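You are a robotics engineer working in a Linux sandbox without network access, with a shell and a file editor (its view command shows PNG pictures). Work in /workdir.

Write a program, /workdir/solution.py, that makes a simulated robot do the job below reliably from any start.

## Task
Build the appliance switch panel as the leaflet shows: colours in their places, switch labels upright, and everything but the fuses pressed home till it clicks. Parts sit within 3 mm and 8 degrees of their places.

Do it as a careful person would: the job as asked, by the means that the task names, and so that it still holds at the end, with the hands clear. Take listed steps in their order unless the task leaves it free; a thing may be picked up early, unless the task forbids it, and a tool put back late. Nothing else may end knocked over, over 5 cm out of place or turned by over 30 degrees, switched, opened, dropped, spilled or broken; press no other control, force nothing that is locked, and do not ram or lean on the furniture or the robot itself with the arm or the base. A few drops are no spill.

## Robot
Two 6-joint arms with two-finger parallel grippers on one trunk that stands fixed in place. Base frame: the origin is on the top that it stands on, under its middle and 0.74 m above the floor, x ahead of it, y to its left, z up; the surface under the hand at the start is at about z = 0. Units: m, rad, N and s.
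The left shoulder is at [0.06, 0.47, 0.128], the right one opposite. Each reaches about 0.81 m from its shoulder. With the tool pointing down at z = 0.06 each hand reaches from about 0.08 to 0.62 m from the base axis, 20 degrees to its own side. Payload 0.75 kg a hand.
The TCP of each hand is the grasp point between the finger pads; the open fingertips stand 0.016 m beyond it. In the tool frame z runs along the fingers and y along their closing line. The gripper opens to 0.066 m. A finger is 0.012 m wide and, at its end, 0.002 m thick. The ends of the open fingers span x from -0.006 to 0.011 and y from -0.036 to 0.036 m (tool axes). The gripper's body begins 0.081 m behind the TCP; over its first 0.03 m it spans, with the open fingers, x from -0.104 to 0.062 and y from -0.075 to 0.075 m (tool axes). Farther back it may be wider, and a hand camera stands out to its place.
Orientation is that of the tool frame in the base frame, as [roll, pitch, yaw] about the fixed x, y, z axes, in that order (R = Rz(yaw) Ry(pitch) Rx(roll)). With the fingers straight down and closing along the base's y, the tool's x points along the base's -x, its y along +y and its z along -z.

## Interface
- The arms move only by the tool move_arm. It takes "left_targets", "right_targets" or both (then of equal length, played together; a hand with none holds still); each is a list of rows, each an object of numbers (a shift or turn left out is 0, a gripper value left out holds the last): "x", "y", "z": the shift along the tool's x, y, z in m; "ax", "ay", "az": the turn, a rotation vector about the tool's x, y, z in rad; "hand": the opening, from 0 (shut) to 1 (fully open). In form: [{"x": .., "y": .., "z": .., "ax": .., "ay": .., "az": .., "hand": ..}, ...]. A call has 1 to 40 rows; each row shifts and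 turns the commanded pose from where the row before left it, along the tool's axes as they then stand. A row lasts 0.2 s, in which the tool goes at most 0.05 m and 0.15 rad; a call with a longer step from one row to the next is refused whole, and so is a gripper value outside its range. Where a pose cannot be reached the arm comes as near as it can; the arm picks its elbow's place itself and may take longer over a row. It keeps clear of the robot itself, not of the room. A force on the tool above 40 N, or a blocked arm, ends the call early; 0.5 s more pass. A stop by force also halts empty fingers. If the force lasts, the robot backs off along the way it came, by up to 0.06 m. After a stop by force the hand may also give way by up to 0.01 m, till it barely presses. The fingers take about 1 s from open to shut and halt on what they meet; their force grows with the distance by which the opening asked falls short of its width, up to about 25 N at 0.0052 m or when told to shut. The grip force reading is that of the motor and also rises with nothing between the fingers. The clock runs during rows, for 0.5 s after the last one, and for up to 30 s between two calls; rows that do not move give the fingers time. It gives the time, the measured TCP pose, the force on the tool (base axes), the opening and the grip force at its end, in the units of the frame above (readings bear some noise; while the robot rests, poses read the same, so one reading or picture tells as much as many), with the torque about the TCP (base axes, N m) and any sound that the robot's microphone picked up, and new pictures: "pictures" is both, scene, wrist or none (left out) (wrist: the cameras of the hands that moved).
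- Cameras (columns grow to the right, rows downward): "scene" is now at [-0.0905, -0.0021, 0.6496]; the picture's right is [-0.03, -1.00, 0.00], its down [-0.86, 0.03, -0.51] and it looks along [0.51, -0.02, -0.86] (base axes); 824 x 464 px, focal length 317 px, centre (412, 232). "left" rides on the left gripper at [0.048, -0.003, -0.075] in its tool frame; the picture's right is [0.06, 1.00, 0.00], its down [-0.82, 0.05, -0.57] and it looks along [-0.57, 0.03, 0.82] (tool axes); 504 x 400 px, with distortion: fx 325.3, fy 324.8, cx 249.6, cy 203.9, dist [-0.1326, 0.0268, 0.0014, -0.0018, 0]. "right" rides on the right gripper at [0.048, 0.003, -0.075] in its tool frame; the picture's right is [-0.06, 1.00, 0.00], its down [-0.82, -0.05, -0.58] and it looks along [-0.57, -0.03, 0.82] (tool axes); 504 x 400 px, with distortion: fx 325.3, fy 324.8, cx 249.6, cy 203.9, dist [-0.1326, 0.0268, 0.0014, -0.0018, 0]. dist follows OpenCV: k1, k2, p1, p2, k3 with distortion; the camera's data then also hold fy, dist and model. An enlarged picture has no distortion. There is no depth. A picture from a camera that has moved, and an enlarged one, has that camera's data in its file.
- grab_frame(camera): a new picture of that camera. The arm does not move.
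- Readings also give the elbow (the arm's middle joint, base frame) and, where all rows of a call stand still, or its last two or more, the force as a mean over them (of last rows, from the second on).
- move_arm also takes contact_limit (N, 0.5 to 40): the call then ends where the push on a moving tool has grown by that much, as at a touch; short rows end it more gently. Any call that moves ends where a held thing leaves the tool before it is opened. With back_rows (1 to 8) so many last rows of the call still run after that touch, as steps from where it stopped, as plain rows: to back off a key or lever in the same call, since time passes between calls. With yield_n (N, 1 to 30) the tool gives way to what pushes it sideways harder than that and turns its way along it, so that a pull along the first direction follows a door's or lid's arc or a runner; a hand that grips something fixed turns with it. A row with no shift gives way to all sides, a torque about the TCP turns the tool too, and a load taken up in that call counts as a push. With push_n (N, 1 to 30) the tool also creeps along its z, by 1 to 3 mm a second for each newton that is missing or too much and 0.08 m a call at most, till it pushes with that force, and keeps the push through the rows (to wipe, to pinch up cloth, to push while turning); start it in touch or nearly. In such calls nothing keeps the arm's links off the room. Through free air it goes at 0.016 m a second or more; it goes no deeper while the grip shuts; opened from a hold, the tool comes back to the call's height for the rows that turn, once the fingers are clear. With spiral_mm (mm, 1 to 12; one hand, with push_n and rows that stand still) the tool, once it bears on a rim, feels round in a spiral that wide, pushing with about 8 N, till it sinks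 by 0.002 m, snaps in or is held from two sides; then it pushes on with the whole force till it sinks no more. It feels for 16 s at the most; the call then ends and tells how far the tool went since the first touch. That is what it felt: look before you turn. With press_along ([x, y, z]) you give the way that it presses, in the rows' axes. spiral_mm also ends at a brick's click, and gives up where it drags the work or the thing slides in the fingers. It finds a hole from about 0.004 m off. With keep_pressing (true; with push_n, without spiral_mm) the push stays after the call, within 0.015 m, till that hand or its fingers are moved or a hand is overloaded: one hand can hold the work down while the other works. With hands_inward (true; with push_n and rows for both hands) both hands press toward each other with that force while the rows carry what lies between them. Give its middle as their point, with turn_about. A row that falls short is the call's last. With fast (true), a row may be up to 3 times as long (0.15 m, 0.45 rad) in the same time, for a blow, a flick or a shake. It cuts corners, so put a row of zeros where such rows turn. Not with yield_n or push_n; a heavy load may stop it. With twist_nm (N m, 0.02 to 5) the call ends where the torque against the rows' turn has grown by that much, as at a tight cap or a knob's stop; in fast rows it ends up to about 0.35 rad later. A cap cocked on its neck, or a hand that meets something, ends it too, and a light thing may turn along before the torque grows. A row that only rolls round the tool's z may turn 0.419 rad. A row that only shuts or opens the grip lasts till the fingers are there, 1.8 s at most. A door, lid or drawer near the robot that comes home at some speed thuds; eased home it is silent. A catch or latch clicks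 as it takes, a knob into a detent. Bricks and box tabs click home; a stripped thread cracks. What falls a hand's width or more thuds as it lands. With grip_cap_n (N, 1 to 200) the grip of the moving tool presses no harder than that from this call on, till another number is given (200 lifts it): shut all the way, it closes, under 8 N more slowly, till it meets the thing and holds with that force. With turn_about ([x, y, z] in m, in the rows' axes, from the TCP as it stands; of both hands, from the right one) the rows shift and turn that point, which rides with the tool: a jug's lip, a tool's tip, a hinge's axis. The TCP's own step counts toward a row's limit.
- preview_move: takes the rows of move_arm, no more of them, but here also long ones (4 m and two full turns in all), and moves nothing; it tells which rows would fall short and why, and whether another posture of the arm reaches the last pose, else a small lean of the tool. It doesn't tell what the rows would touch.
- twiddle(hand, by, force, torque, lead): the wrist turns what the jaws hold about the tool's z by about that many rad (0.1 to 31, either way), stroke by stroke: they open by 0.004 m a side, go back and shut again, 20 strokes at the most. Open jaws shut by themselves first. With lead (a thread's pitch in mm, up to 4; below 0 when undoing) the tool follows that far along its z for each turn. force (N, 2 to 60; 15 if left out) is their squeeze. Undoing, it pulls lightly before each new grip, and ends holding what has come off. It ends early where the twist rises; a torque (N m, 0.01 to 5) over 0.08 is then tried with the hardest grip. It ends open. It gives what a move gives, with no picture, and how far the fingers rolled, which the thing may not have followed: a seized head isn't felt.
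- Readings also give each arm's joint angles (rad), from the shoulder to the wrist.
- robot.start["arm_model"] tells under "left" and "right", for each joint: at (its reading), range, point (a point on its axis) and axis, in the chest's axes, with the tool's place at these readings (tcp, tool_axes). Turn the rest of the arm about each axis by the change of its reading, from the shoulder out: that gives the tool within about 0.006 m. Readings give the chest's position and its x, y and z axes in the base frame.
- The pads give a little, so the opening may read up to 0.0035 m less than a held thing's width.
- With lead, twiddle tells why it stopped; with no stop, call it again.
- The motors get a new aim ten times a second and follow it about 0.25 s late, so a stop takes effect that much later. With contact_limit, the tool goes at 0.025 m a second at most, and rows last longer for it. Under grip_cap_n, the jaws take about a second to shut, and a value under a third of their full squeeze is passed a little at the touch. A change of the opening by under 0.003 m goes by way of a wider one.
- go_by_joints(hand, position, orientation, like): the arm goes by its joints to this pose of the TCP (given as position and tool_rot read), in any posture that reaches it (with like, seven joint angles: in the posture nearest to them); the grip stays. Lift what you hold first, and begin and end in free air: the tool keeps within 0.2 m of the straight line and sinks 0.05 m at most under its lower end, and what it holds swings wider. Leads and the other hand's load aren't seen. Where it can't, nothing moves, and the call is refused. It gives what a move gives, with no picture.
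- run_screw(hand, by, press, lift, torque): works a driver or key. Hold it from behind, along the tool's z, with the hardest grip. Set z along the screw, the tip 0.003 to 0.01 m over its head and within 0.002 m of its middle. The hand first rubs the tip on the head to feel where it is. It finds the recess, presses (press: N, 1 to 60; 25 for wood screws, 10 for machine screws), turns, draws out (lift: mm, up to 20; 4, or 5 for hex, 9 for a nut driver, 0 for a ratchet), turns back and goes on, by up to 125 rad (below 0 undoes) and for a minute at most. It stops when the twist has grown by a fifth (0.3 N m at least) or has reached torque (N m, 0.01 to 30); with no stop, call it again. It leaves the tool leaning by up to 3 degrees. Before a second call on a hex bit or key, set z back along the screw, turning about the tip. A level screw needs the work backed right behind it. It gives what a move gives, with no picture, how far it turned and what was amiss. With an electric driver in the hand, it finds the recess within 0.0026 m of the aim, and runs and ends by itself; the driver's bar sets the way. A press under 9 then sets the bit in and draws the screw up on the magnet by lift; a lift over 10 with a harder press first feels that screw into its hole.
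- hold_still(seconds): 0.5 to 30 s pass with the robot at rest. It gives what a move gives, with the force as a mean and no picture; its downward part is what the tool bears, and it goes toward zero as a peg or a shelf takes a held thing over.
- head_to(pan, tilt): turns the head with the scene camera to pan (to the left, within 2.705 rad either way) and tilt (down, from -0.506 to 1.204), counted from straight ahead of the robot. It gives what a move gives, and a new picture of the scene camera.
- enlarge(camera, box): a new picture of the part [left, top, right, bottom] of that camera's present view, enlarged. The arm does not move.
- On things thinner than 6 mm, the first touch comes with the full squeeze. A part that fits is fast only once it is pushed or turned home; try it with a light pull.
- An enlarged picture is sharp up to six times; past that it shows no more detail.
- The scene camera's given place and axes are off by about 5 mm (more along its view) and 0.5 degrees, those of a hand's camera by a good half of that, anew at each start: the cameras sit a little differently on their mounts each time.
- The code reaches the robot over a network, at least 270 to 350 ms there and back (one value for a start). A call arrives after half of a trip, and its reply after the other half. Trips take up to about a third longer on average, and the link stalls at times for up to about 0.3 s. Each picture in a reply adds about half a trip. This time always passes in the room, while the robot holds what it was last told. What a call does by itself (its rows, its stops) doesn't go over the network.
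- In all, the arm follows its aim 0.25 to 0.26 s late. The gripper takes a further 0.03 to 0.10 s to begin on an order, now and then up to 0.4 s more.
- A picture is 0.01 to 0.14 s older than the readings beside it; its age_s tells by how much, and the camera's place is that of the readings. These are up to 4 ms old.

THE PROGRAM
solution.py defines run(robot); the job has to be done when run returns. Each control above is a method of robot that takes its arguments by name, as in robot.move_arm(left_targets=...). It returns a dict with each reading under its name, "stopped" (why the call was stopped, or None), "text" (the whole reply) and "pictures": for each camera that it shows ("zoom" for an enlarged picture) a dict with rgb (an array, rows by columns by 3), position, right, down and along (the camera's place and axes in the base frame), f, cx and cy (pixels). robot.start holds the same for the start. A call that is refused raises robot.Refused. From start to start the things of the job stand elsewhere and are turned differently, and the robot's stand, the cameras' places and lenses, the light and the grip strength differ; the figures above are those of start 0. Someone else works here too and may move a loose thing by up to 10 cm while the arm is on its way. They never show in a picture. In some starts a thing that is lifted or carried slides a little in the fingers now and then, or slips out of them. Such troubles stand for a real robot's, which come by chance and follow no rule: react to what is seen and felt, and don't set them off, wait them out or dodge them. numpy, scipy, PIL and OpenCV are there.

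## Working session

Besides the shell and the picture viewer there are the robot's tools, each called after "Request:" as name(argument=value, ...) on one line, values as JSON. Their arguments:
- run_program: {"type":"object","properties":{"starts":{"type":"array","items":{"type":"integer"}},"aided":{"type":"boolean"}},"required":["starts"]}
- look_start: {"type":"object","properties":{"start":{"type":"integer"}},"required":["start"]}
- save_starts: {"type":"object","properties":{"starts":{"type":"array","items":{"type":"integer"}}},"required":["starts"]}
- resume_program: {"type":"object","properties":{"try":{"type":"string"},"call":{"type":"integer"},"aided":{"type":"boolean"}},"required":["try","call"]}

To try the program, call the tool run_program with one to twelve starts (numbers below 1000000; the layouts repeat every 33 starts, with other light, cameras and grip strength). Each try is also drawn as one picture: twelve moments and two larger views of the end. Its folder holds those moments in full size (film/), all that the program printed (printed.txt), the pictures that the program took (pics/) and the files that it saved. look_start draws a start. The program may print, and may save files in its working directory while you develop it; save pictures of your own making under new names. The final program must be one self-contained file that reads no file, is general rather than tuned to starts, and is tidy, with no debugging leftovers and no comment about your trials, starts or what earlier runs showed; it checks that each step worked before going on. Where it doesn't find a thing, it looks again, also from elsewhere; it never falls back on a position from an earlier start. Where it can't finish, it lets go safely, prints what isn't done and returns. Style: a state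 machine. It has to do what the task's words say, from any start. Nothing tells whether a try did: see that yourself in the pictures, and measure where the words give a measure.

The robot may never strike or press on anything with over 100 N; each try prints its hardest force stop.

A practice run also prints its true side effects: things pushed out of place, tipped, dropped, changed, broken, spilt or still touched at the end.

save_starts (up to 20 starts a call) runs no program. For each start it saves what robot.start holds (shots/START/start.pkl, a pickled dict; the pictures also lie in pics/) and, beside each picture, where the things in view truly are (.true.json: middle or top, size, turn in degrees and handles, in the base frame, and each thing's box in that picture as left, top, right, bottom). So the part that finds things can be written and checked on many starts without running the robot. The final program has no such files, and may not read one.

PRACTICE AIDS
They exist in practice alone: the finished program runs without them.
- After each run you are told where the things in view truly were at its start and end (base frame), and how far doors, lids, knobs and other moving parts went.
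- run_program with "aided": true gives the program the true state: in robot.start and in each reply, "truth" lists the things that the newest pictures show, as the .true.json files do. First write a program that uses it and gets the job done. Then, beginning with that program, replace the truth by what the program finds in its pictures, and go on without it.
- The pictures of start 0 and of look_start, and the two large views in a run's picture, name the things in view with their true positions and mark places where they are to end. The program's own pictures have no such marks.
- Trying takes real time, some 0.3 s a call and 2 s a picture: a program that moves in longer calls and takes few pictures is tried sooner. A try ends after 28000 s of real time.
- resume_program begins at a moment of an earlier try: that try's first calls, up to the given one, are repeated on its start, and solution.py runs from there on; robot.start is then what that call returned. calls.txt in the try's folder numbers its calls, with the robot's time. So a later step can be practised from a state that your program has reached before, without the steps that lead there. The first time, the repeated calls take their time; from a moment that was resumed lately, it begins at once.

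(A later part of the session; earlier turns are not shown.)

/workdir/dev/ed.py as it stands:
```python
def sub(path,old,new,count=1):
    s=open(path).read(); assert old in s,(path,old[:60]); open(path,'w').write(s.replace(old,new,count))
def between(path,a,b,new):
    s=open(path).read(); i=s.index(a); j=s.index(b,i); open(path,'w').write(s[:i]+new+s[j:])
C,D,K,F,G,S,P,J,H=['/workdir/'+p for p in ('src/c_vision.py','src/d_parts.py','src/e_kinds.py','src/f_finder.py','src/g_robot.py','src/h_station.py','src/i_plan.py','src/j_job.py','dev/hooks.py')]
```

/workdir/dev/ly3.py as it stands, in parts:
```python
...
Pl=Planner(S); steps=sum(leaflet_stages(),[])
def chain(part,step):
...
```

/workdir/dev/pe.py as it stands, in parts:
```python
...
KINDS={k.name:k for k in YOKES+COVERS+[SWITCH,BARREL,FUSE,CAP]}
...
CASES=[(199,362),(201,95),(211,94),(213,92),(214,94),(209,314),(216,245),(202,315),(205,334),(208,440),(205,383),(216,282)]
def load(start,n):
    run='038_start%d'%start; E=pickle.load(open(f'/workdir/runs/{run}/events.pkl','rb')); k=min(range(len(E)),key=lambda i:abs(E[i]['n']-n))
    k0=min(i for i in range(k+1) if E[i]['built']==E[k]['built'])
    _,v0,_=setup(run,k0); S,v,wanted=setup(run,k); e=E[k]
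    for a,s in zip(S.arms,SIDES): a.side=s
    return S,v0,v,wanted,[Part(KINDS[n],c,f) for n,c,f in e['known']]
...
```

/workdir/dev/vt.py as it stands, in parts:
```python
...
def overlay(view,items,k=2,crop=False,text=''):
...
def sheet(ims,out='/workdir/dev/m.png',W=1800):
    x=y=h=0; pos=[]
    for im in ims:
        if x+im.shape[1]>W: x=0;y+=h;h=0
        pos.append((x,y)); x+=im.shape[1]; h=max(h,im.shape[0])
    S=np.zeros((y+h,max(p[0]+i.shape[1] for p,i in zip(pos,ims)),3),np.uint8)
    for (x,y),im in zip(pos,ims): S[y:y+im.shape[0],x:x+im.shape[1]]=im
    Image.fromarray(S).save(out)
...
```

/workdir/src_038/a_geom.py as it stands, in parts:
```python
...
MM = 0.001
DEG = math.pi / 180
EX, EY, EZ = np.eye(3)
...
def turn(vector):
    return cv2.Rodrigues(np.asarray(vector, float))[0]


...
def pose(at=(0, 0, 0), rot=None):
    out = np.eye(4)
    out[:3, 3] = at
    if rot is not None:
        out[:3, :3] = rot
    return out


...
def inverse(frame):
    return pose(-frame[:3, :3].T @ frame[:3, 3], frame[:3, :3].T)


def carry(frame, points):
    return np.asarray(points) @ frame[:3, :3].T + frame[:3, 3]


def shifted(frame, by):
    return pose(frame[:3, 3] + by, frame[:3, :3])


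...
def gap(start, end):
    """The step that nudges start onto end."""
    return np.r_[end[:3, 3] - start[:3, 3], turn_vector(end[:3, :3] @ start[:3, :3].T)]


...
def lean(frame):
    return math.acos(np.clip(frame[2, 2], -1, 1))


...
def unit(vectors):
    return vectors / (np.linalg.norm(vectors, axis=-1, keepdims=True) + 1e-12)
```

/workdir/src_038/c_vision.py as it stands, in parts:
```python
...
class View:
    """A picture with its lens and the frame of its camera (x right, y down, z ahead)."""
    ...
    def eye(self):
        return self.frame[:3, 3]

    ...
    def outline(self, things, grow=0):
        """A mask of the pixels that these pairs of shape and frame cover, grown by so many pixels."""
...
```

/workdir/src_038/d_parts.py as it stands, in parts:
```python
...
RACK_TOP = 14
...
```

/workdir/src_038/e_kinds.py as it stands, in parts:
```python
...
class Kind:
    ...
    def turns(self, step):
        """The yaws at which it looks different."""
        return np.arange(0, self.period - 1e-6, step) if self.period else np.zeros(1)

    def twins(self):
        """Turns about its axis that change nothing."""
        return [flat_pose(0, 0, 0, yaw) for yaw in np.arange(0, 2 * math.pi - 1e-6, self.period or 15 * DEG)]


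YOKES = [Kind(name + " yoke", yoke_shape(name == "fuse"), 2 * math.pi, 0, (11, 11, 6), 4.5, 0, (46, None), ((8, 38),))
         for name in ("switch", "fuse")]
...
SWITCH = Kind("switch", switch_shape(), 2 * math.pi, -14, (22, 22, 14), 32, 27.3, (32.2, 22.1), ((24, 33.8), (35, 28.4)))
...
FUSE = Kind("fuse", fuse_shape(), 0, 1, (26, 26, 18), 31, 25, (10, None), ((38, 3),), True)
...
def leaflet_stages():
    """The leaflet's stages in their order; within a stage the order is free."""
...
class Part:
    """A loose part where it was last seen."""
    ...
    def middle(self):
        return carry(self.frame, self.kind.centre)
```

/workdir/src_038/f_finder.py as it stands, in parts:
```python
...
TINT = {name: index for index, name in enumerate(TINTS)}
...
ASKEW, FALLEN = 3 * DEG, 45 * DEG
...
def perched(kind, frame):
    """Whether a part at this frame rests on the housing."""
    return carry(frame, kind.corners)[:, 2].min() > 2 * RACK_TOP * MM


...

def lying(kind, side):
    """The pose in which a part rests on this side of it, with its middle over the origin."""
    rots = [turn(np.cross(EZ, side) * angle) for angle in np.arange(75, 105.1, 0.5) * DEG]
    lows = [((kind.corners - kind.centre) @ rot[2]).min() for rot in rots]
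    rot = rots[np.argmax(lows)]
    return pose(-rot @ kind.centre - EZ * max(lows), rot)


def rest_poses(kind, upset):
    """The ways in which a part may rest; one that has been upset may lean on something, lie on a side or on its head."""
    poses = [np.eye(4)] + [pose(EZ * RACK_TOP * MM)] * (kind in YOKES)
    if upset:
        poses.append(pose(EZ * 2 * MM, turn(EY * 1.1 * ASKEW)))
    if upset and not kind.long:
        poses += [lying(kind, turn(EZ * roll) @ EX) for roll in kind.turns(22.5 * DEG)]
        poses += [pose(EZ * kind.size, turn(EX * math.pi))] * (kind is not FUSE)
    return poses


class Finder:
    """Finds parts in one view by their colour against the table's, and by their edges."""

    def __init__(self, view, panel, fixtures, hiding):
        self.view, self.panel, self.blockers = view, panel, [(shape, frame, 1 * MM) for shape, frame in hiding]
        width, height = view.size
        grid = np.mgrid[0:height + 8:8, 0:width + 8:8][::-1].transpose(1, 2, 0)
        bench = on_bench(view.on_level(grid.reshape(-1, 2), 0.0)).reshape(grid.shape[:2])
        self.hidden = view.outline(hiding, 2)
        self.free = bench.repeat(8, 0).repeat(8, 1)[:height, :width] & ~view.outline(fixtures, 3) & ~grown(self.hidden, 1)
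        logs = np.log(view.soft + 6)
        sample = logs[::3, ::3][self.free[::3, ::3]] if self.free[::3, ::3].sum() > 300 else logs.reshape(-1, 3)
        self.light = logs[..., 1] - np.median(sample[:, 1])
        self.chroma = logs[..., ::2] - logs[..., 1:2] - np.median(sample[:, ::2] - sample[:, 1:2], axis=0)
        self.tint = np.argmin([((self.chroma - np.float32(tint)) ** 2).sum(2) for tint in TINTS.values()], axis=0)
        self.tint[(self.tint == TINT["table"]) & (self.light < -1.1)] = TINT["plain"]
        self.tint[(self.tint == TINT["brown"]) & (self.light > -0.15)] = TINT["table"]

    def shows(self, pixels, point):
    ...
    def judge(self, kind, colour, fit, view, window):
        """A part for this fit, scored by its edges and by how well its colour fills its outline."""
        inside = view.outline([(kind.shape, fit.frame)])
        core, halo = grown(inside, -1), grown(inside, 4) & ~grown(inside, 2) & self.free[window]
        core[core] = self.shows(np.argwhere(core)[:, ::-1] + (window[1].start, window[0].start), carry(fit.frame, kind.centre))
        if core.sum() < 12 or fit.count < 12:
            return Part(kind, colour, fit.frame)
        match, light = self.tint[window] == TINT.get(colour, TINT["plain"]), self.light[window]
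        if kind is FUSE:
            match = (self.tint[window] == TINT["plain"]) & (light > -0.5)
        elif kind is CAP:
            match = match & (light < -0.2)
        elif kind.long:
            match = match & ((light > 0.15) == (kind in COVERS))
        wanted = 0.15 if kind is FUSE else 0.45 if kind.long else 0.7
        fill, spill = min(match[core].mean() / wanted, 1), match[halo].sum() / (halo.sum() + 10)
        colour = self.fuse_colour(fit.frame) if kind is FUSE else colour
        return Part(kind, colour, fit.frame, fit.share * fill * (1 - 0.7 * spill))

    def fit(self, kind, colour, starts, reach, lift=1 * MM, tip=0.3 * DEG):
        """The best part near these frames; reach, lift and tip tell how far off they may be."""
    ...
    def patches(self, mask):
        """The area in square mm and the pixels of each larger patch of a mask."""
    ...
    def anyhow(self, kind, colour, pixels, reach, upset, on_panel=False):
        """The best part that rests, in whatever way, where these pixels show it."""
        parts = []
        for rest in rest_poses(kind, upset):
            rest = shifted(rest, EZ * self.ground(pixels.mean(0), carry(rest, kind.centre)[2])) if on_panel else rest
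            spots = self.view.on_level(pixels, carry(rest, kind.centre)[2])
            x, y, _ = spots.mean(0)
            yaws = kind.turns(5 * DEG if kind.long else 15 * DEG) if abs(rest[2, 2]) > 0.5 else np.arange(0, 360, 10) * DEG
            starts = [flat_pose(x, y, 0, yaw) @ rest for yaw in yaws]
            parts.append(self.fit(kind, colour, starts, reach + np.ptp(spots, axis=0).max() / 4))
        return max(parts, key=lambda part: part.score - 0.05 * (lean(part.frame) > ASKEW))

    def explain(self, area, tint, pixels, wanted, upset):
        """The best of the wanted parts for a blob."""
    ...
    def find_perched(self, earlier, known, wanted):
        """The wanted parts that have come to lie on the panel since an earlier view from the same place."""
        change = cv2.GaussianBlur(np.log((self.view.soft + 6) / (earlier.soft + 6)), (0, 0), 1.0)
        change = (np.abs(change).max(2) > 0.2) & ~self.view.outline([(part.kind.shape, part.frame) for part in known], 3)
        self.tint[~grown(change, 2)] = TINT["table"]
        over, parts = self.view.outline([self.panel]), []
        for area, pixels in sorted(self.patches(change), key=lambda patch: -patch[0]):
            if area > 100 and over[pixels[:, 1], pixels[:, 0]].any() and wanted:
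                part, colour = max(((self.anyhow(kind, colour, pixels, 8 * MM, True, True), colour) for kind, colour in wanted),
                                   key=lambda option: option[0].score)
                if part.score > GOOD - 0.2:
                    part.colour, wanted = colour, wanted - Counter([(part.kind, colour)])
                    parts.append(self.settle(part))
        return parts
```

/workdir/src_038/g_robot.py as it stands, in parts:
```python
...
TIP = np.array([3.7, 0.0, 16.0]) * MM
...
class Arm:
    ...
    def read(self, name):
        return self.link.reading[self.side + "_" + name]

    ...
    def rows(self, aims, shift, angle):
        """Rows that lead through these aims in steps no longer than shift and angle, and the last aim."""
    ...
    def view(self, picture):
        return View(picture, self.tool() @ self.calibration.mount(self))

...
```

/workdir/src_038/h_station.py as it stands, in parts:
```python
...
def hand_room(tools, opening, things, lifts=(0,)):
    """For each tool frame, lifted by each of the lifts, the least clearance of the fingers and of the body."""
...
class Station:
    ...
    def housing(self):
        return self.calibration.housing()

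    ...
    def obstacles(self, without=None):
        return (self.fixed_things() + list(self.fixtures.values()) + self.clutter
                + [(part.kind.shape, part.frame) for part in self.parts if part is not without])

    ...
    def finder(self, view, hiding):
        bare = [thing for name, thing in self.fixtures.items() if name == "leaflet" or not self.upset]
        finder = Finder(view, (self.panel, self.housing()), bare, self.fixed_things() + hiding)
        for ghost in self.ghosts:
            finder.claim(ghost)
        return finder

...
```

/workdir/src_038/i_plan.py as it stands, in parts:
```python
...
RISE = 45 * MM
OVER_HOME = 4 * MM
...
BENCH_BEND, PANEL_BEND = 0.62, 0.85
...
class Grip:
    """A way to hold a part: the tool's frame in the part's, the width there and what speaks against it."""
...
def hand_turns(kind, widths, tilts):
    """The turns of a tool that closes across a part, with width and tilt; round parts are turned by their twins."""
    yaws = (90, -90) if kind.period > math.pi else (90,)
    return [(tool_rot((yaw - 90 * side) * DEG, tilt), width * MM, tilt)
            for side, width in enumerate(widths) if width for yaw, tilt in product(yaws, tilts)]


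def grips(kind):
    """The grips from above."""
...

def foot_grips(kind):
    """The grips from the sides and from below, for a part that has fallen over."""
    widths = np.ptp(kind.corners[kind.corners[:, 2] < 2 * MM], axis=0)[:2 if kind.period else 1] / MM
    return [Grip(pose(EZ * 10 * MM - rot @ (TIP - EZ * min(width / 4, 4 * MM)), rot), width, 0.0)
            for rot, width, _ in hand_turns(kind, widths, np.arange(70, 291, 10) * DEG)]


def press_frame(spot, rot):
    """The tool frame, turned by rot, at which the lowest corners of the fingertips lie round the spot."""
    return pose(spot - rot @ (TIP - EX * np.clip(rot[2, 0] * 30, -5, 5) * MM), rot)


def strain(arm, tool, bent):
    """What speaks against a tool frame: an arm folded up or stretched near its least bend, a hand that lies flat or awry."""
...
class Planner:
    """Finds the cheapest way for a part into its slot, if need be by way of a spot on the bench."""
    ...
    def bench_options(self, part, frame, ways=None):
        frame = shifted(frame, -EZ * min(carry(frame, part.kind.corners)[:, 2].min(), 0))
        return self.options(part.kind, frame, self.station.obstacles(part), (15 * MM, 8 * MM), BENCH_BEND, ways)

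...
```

View /workdir/dev/m.png

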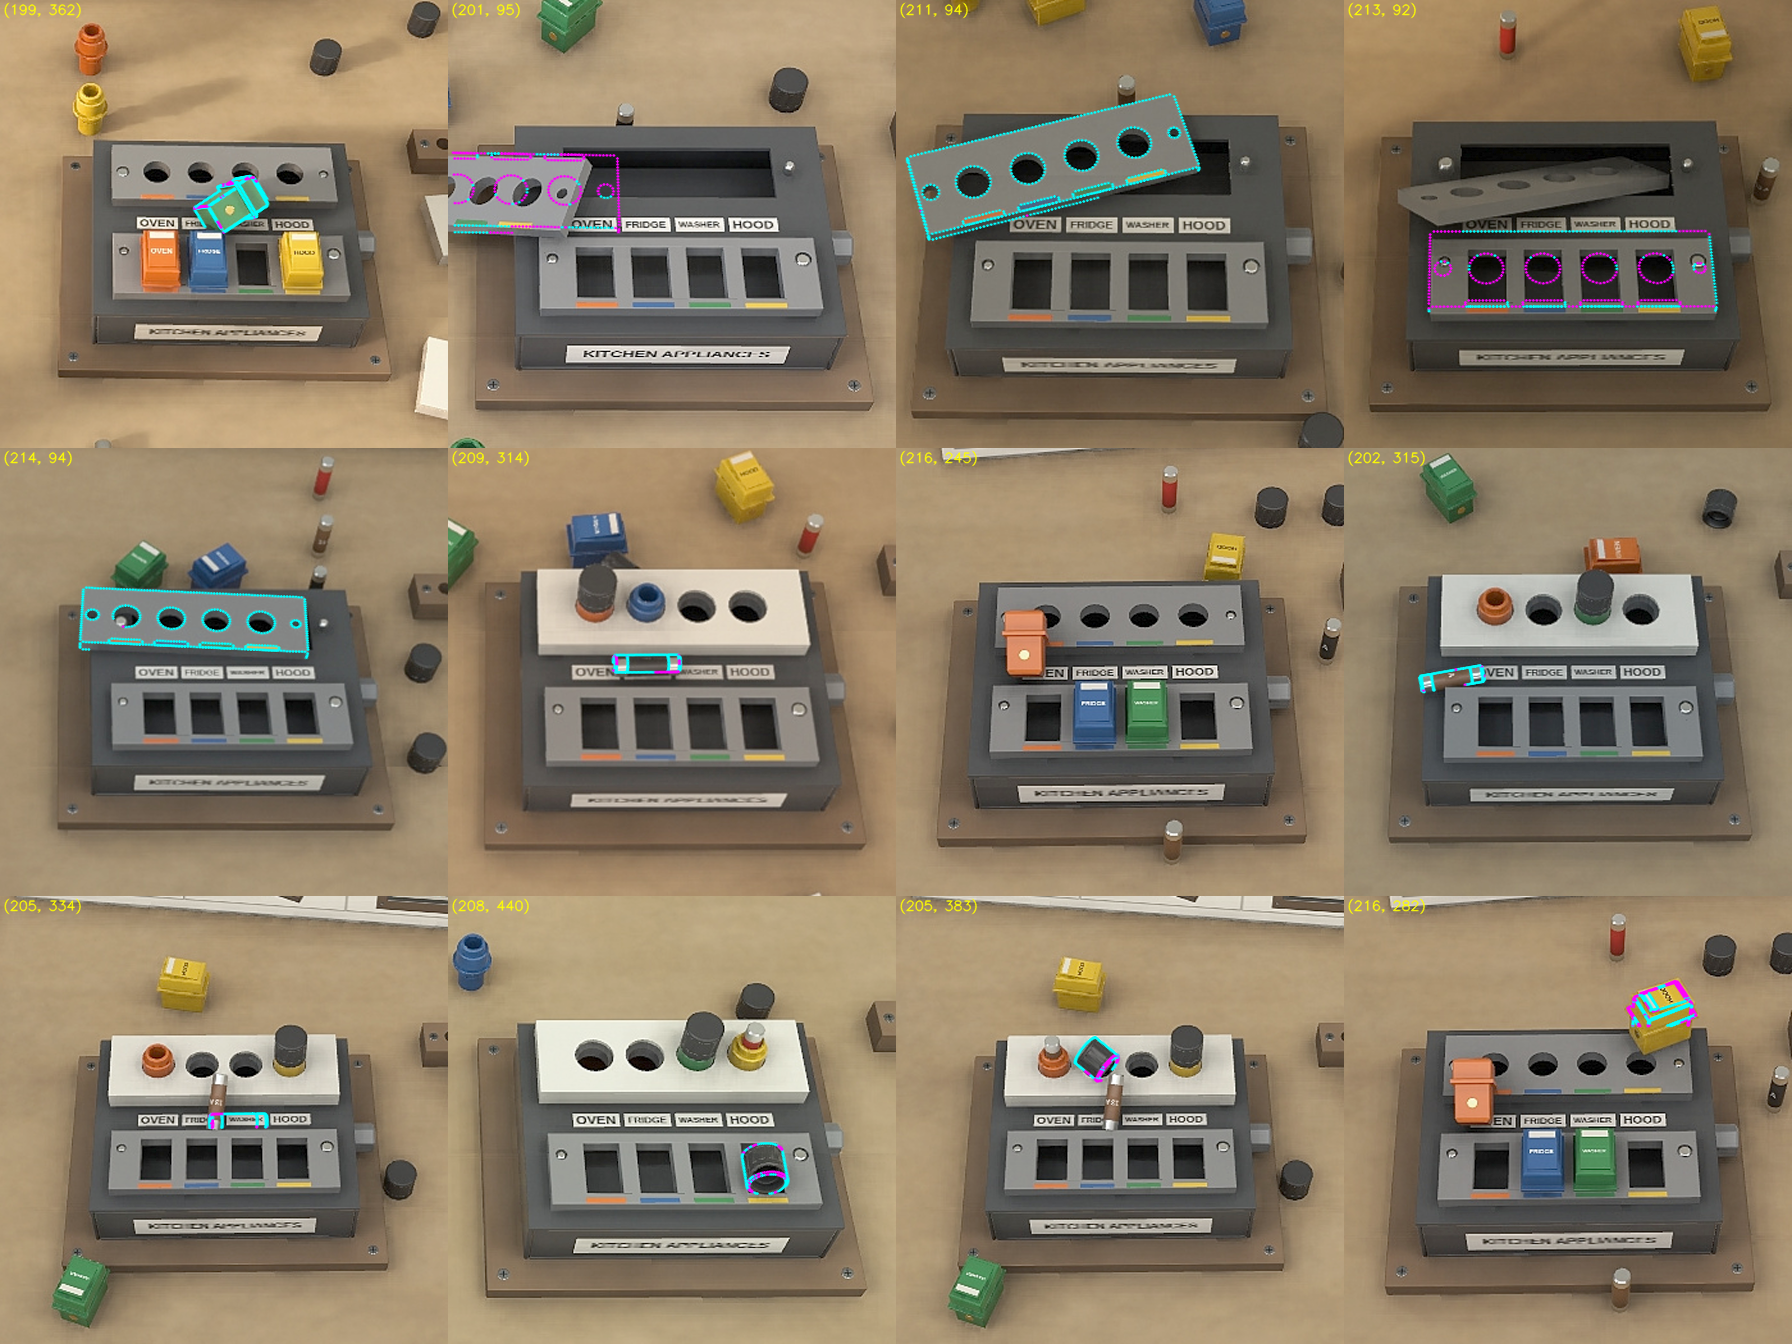

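```bash
cd /workdir && grep -A22 "DROPPED orange switch" runs/038_start213/log.txt | cut -c1-170; echo; grep -A70 "DROPPED blue switch" runs/038_start199/log.txt | grep -v creep | cut -c1-170 | head -48
cat > /tmp/e2.py <<'EOF'
exec(open('/workdir/dev/ed.py').read())
between(F,'def lying(kind, side):','class Finder:','''def resting(kind, rot):
    """The pose of a part, turned by rot, that touches the ground and has its middle over the origin."""
    return pose(-rot @ kind.centre - EZ * ((kind.corners - kind.centre) @ rot[2]).min(), rot)


def lying(kind, side):
    """The pose in which a part rests on this side of it."""
    poses = [resting(kind, turn(np.cross(EZ, side) * angle)) for angle in np.arange(75, 105.1, 0.5) * DEG]
    return min(poses, key=lambda rest: carry(rest, kind.centre)[2])


def rest_poses(kind, upset, on_panel):
    """The ways in which a part may rest; one that has been upset may lean on something, lie on a side or on its head."""
    poses = [np.eye(4)] + [pose(EZ * RACK_TOP * MM)] * (kind in YOKES and not on_panel)
    if upset:
        poses.append(pose(EZ * 2 * MM, turn(EY * 1.1 * ASKEW)))
    if upset and kind.long:
        poses += [resting(kind, turn(axis * angle * DEG)) for axis, angle in product((EX, EY), (-18, 18))]
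    elif upset:
        poses += [lying(kind, turn(EZ * roll) @ EX) for roll in kind.turns(22.5 * DEG)]
        poses += [resting(kind, turn(EX * math.pi))] * (kind is not FUSE)
        poses += [resting(kind, turn(EY * angle * DEG) @ turn(EZ * roll))
                  for angle, roll in product((25, 55, 120) * on_panel, kind.turns(90 * DEG))]
    return poses


''')
sub(F,'''        self.tint[(self.tint == TINT["brown"]) & (self.light > -0.15)] = TINT["table"]
''','''        bright = (self.tint == TINT["brown"]) & (self.light > -0.15)
        self.tint[bright] = np.where(self.chroma[bright, 0] > 0.27, TINT["orange"], TINT["table"])
        self.change = None
''')
sub(F,'''        wanted = 0.15 if kind is FUSE else 0.45 if kind.long else 0.7
''','''        wanted = 0.15 if kind is FUSE else 0.45 if kind.long else 0.7
        if self.change is not None:
            match, wanted = self.change[window], max(wanted, 0.6)
''')
sub(F,"rest_poses(kind, upset):\n            rest =","rest_poses(kind, upset, on_panel):\n            rest =")
sub(F,'''            yaws = kind.turns(5 * DEG if kind.long else 15 * DEG) if abs(rest[2, 2]) > 0.5 else np.arange(0, 360, 10) * DEG
''','''            level = kind.long or abs(rest[2, 2]) > 0.99
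            yaws = kind.turns(5 * DEG if kind.long else 15 * DEG) if level else np.arange(0, 360, 10) * DEG
''')
between(F,"        change = (np.abs(change)","            if area > 100",'''        self.change = (np.abs(change).max(2) > 0.2) & ~self.view.outline([(part.kind.shape, part.frame) for part in known], 3)
        over, parts = self.view.outline([self.panel]), []
        for area, pixels in sorted(self.patches(self.change), key=lambda patch: -patch[0]):
''')
EOF
python3 /tmp/e2.py; (time python3 dev/pe.py 1 3 6 8 9 10 0 5) 2>&1 | tail -22
```

```text
[236] ## DROPPED orange switch for place 1 [-40.  45. 108.] t 723
[237] withdraw > audit  
[237] audit > survey  
[244] survey > plan 16 parts, missing [], clutter [[656.0, -592.0]] (11s)
[244]    ## astray [('switch', 'orange', 83, '0.83', [256.0, -17.0, 72.0])]
[244] plan > approach == orange switch -> bench [0.1 0.1] | left tilt -48 yaw 58>-60 open 47 cost 5.5 at [245. -34.  70.] elb 1.64 2.29 
[246] approach > withdraw  (13s)
[247] withdraw > audit  
[247] audit > survey  
[254] survey > plan 16 parts, missing [], clutter [[656.0, -592.0]] (13s)
[254]    ## astray [('switch', 'orange', 83, '0.83', [256.0, -17.0, 72.0])]
[254] plan > approach == orange switch -> bench [0.1 0.1] | left tilt 48 yaw -122>120 open 47 cost 6.9 at [245. -34.  70.] elb 1.62 2.32 
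[257] approach > withdraw  (13s)
[258] withdraw > audit  
[258] audit > survey  
[266] survey > plan 16 parts, missing [], clutter [[656.0, -592.0]] (13s)
[266]    ## astray [('switch', 'orange', 83, '0.83', [256.0, -17.0, 72.0])]
[266] plan > approach == orange switch -> bench [0.1 0.1] | left tilt -48 yaw 58>-60 open 47 cost 7.5 at [245. -34.  70.] elb 1.64 2.29 
[268] approach > withdraw  (12s)
[269] withdraw > audit  
[269] audit > survey  
[276] survey > plan 16 parts, missing [], clutter [[656.0, -592.0]] (12s)
[276]    ## astray [('switch', 'orange', 83, '0.83', [256.0, -17.0, 72.0])]

[220] ## DROPPED blue switch for place 2 [ -0.  16. 112.] t 584
[221] withdraw > audit  
[221] audit > survey  
[228] survey > plan 16 parts, missing [], clutter [[688.0, -619.0]] (11s)
[228]    ## astray [('switch', 'blue', 174, '0.73', [370.0, -49.0, 79.0])]
[228] plan > approach == blue switch -> bench [ 0.1 -0.1] | left tilt -47 yaw 148>-135 open 47 cost 7.6 at [370. -51.  99.] elb 1.46 1.59 
[231]   fit switch blue 0.66 [  6.3   0.2 -11.8  -6.5  -5.   -1.8]
[231]   fit switch blue 0.65 [  6.3   0.2 -11.9  -6.4  -5.   -1.8]
[231]   fit switch blue 0.69 [-1.2 -1.2 -2.3  1.5 -5.2 57.1]
[232]   fit switch blue 0.74 [ 5.3  1.1 -4.8 -2.5 -2.9 -1. ]
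[232]   fit switch blue 0.74 [ 5.3  1.1 -4.8 -2.5 -2.9 -1. ]
[232]   fit switch blue 0.72 [-1.3 -0.8 -2.1  1.6 -5.3 57.2]
[232] approach > grasp  (26s)
[236]   learn 0.51 0.55 [-0.2 -0.6  0.5  0.1  0.5 -0.3] 300
[237] grasp > set_down opening 31.2 held [-0.1 -0.6  0.5  0.1 -0.  -0.3] 
[238]    !! stopped in row 28 (left hand): the held thing left the tool; the commanded pose is now the measured one
[239]   held False  [0. 0. 0. 0. 0. 0.]
[239] set_down > withdraw  
[241] withdraw > audit  
[241] audit > survey  
[250] survey > plan 16 parts, missing [], clutter [[688.0, -619.0]] (8s)
[250]    ## astray [('switch', 'blue', 82, '0.84', [169.0, -67.0, 11.0]), ('fuse', 'brown', 89, '0.91', [184.0, -19.0, 6.0])]
[250] plan > approach == blue switch -> bench [ 0.1 -0.1] | right tilt -27 yaw 3>180 open 47 cost 13.1 at [150. -68.  10.] elb 1.53 1.66 (6s)
[252]   fit switch blue 0.84 [-0.2 -0.1 -1.1  1.7  0.   1. ]
[252]   fit switch blue 0.64 [-0.1 -0.1 -0.9  1.7 -0.   1. ]
[252]   fit switch blue 0.64 [-19.4  18.6  -0.5   0.8  -1.1 -86.4]
[252]   fit switch blue 0.85 [-19.5 -20.6  -0.7  -1.1  -0.8  93.5]
[253]   fit switch blue 0.78 [-0.   0.3 -0.4 -0.3  0.4  0.1]
[253]   fit switch blue 0.74 [ 0.1  0.2 -0.  -0.6  0.2  0.3]
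[253]   fit switch blue 0.75 [-19.4  18.5  -0.6   0.2  -1.2 -86.1]
[253]   fit switch blue 0.78 [-19.5 -20.6  -1.   -1.2  -0.1  93.7]
[253] approach > grasp  (24s)
[258] grasp > withdraw opening 46.7 
[259] withdraw > audit  
[259] audit > survey  
[266] survey > plan 16 parts, missing [], clutter [[688.0, -619.0]] 
[266]    ## astray [('switch', 'blue', 82, '0.84', [169.0, -67.0, 11.0]), ('fuse', 'brown', 89, '0.91', [184.0, -19.0, 6.0])]
[266] plan > approach == blue switch -> bench [0.1 0.1] | left tilt -27 yaw 3>-150 open 47 cost 13.4 at [150. -68.  10.] elb 0.83 1.98 (6s)
[269]   fit switch blue 0.86 [-0.8 -0.8 -0.8  1.6  0.4  0.9]
[269]   fit switch blue 0.67 [-0.6 -0.8 -0.5  1.7  0.1  1. ]
[269]   fit switch blue 0.67 [-20.   17.8  -0.1   0.6  -1.  -86.5]
[269]   fit switch blue 0.86 [-20.1 -21.3  -0.4  -0.8  -0.4  93.5]
[270]   fit switch blue 0.77 [-0.2  0.1 -0.4 -1.2 -0.   0.2]
[270]   fit switch blue 0.71 [ 0.3  0.2  0.8  0.6 -0.9 -0. ]
[270]   fit switch blue 0.71 [-19.2  18.6   0.4   1.6  -1.  -86.5]
[270]   fit switch blue 0.76 [-19.7 -20.6  -0.8  -1.8   0.6  93.7]
[270] approach > grasp  (23s)
[271] grasp > withdraw opening 47.0 
(201, 95) [] 0s 
(213, 92) [('fuse yoke', 'grey')] 21s 
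(216, 245) [('switch', 'orange')] 12s 
    orange switch 0.80 [354.  57.  77.] lean 52 low 52 
(205, 334) [('fuse', 'brown')] 1s 
    brown fuse 0.77 [339.   5.  71.] lean 25 low 52 
(208, 440) [('cap', 'black')] 1s 
    black cap 0.84 [ 245. -190.   72.] lean 65 low 58 
(205, 383) [('cap', 'black')] 1s 
    black cap 0.80 [370.  17.  78.] lean 61 low 64 
(199, 362) [('switch', 'green')] 13s 
    green switch 0.82 [ 344. -102.   72.] lean 79 low 50 
(209, 314) [('fuse', 'black')] 1s 
    black fuse 0.83 [245. -84.  55.] lean 92 low 50 

real	0m54.536s
user	1m37.399s
sys	0m1.591s
```

View /workdir/dev/m.png

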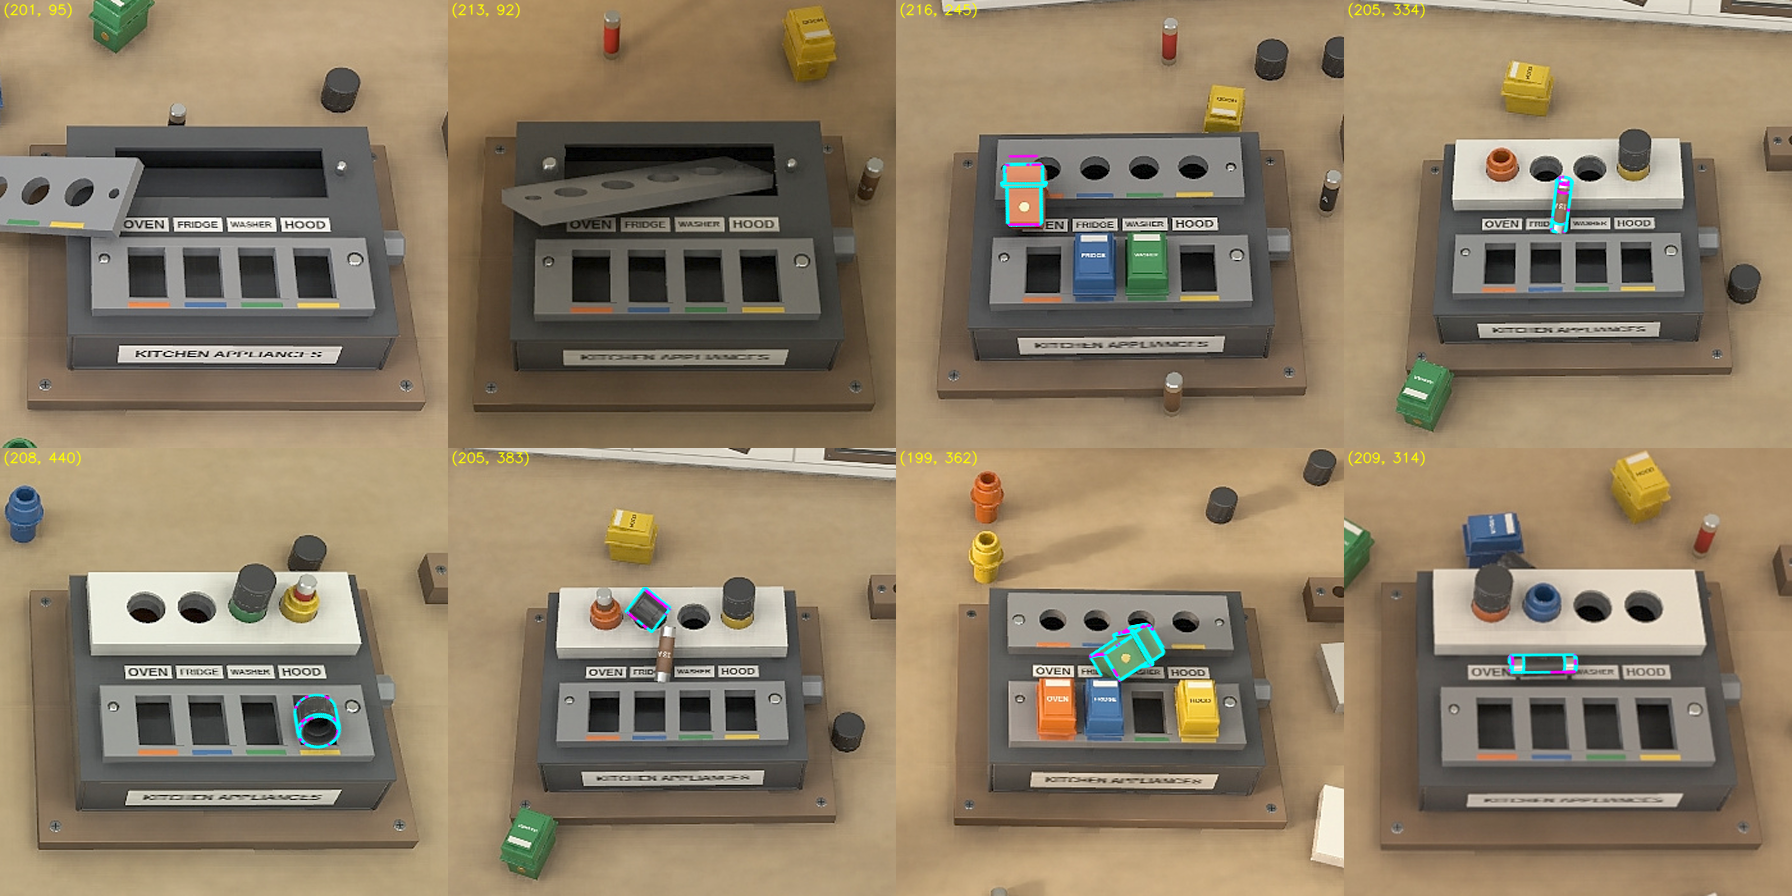

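```bash
cd /workdir && cat > /tmp/e3.py <<'EOF'
exec(open('/workdir/dev/ed.py').read())
sub(F,'''        return max(parts, key=lambda part: part.score - 0.05 * (lean(part.frame) > ASKEW))
''','''        return max(parts, key=lambda part: part.score - 0.05 * (lean(part.frame) > ASKEW)
                   - 0.1 * (abs(math.sin(2 * lean(part.frame))) > 0.65))
''')
sub(P,'''        frame = shifted(frame, -EZ * min(carry(frame, part.kind.corners)[:, 2].min(), 0))
''','''        sunk = -min(carry(frame, part.kind.corners)[:, 2].min(), 0)
        frame = shifted(frame, EZ * (OVER_HOME if perched(part.kind, frame) else sunk))
''')
between(P,'def foot_grips(kind):','def press_frame','''def foot_grips(kind):
    """The grips from the sides and from below, for a part that has fallen over; a round one may be taken by its ends."""
    widths = np.ptp(kind.corners[kind.corners[:, 2] < 2 * MM], axis=0)[:2 if kind.period else 1] / MM
    found = [Grip(pose(EZ * 10 * MM - rot @ (TIP - EZ * min(width / 4, 4 * MM)), rot), width, 0.0)
             for rot, width, _ in hand_turns(kind, widths, np.arange(70, 291, 10) * DEG)]
    ends = [turn(EX * sign * math.pi / 2) for sign in (1, -1) if not kind.period]
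    return found + [Grip(pose(kind.centre - rot @ (TIP - EZ * 3 * MM), rot), kind.size[2], 3.0) for rot in ends]


''')
EOF
python3 /tmp/e3.py
cat > dev/pl2.py <<'EOF'
exec(open('/workdir/dev/pe.py').read().split("if sys.argv[0]")[0])
def one(a):
    global Pl
    S,v0,v,wanted,known=load(*a); S.parts=[Part(KINDS[n],c,f) for n,c,f in pickle.load(open('/tmp/case%d_%d.pkl'%a,'rb'))]
    p=S.parts[0] if a[0]!=201 else next(q for q in S.parts if q.kind is YOKES[1]); Pl=Planner(S)
    step=next(s for s in sum(leaflet_stages(),[]) if s.kind is p.kind and s.colour==p.colour)
    return '%s %s %s lean %.0f here %d foot %d: %s'%(a,p.kind.name,(p.middle()*1e3).round(),lean(p.frame)/DEG,len(Pl.bench_options(p,p.frame)),len(Pl.bench_options(p,p.frame,foot_grips(p.kind))) if not p.kind.long else 0,chain(p,step))
for r in mp.Pool(2).imap(one,[CASES[i] for i in (0,1,2,4,5,6,7,8,9,10)]): print(r)
EOF
time python3 dev/pl2.py
cat > /tmp/t1.py <<'EOF'
exec(open('/workdir/dev/pe.py').read().split("if sys.argv[0]")[0])
run='038_start213'; S,v0,v,wanted,known=load(213,254); part=next(p for p in known if p.kind is SWITCH and p.colour=='orange')
f=[f for f in pickle.load(open(f'/workdir/runs/{run}/fits.pkl','rb')) if f['n']==246][0]; name,meta,frame=f['views'][0]
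view=View(dict(meta,rgb=np.array(Image.open(f'/workdir/runs/{run}/p{name}.jpg'))),frame); F=S.finder(view,[])
sight=unit(part.middle()-v.eye); p=F.fit(SWITCH,'orange',[shifted(part.frame,sight*d*MM) for d in range(-12,29,4)],18*MM); print(p.score,f['share'],gap(part.frame,p.frame))
pal=np.uint8([(200,180,140),(128,128,128),(0,0,255),(0,255,0),(255,255,0),(255,128,0),(255,0,0),(90,50,0)])
sheet([overlay(view,[(SWITCH.shape,p.frame)],1.3),pal[F.tint]])
EOF
python3 /tmp/t1.py
```

```text
(199, 362) switch [ 344. -102.   72.] lean 79 here 0 foot 0: none
(201, 95) fuse yoke [379.  21.  29.] lean 24 here 36 foot 0: r slot L0 w46 -13>-30 c3.3 0s
(211, 94) fuse yoke [269.  37.  61.] lean 9 here 36 foot 0: l slot L0 w46 -8>-5 c1.5 0s
(214, 94) fuse yoke [379. -82.  56.] lean 0 here 42 foot 0: r slot L0 w46 -0>-0 c1.1 0s
(209, 314) fuse [245. -84.  55.] lean 92 here 0 foot 0: none
(216, 245) switch [354.  57.  77.] lean 52 here 9 foot 18: l bench L0 w22 12>-40 c5.9 0s | l slot L0 w32 -5>-5 c0.0 0s
(202, 315) fuse [238.  20.  56.] lean 92 here 0 foot 4: l bench L90 w38 -2>0 c14.2 2s | r bench L0 w10 40>-50 c10.2 3s | r slot L0 w10 -5>-5 c0.8 1s
(205, 334) fuse [339.   5.  71.] lean 25 here 37 foot 6: l slot L0 w10 -4>-25 c2.4 1s
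(208, 440) cap [ 245. -190.   72.] lean 65 here 22 foot 13: r bench L0 w22 45>-20 c3.8 1s | r slot L0 w22 -10>-10 c0.0 1s
(205, 383) cap [370.  17.  78.] lean 61 here 22 foot 18: r bench L0 w22 41>-20 c4.2 1s | l slot L0 w22 -10>-10 c0.0 1s
real	0m7.308s
user	0m12.790s
sys	0m0.329s
Traceback (most recent call last):
  File "/tmp/t1.py", line 2, in <module>
    run='038_start213'; S,v0,v,wanted,known=load(213,254); part=next(p for p in known if p.kind is SWITCH and p.colour=='orange')
                                                                ~~~~^^^^^^^^^^^^^^^^^^^^^^^^^^^^^^^^^^^^^^^^^^^^^^^^^^^^^^^^^^^^^
StopIteration
```

View /workdir/dev/m.png

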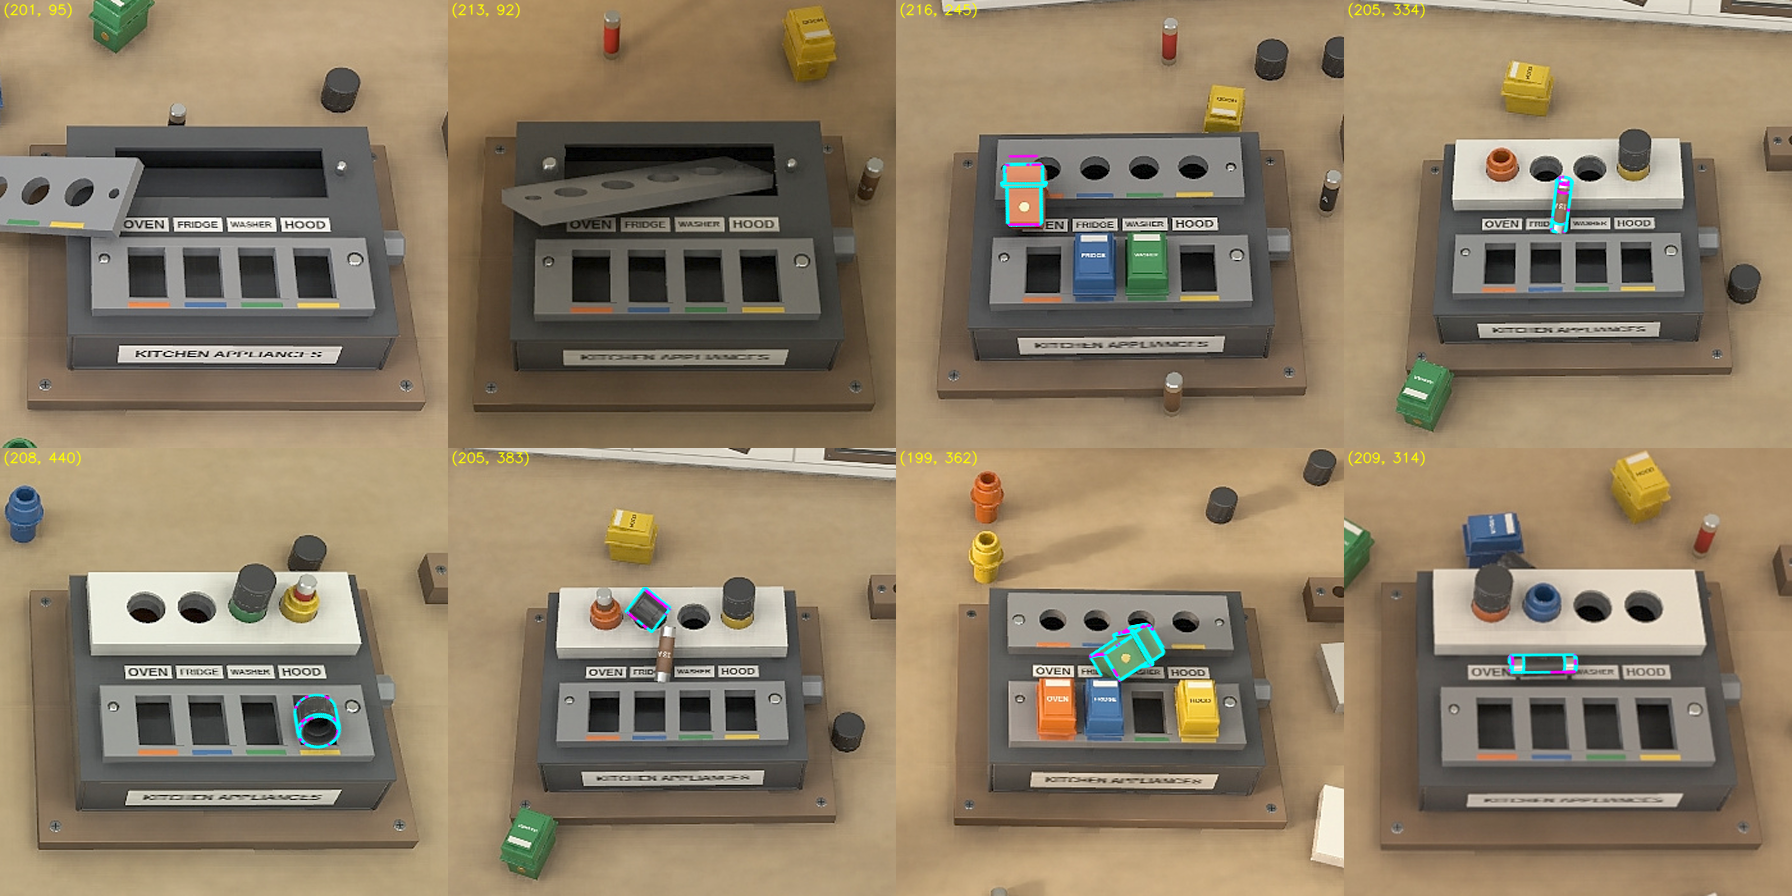

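```bash
cd /workdir && cat > /tmp/t2.py <<'EOF'
exec(open('/workdir/dev/pe.py').read().split("if sys.argv[0]")[0])
for a in (CASES[0],CASES[5]):
    S,v0,v,wanted,known=load(*a); S.parts=[Part(KINDS[n],c,f) for n,c,f in pickle.load(open('/tmp/case%d_%d.pkl'%a,'rb'))]; p=S.parts[0]
    print(a,(inverse(S.housing())@p.frame).round(3)); fr=shifted(p.frame,EZ*4*MM); rows=[]
    for g in grips(p.kind)+foot_grips(p.kind):
        for arm in S.arms:
            for tw in p.kind.twins():
                T=fr@tw@g.tool; s=strain(arm,T,BENCH_BEND)
                if np.isfinite(s):
                    f,b=hand_room(T,g.width+8*MM,S.obstacles(p),(0,RISE/2)); rows.append((round(f[0]*1e3,1),round(b[0]*1e3),arm.side,round(g.width*1e3),round(s,1),T[2,:3].round(2).tolist()))
    for r in sorted(rows,reverse=True)[:5]: print('  ',r)
EOF
python3 /tmp/t2.py; sed -i "s/S,v0,v,wanted,known=load(213,254); part=next(p for p in known if p.kind is SWITCH and p.colour=='orange')/S,v0,v,wanted,known=load(213,244); F=S.finder(v,[]); part=F.find_perched(setup(run,[i for i,e in enumerate(pickle.load(open(f'runs\/{run}\/events.pkl','rb'))) if e['n']<236][-1])[1],[],Counter([(SWITCH,'orange')]))[0]/" /tmp/t1.py; python3 /tmp/t1.py
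```

```text
(199, 362) [[ 0.56   0.633  0.535 -0.009]
 [ 0.175  0.541 -0.823  0.013]
 [-0.81   0.554  0.192  0.016]
 [ 0.     0.     0.     1.   ]]
(209, 314) [[ 0.002  1.     0.018  0.003]
 [ 0.027  0.018 -0.999  0.035]
 [-1.     0.003 -0.027  0.004]
 [ 0.     0.     0.     1.   ]]
   (np.float64(0.1), 30, 'right', 38, np.float64(0.2), [0.26, -0.03, -0.96])
   (np.float64(0.0), 30, 'right', 38, np.float64(0.1), [0.5, -0.03, -0.86])
   (np.float64(0.0), 30, 'left', 38, np.float64(0.7), [0.5, -0.03, -0.86])
   (np.float64(-0.3), 30, 'right', 38, np.float64(0.4), [0.71, -0.03, -0.71])
   (np.float64(-0.3), 30, 'left', 38, np.float64(0.6), [0.71, -0.03, -0.71])
0.7565495795067269 0.3281753093689556 [-0.    -0.001 -0.002  0.007 -0.004 -0.01 ]
```

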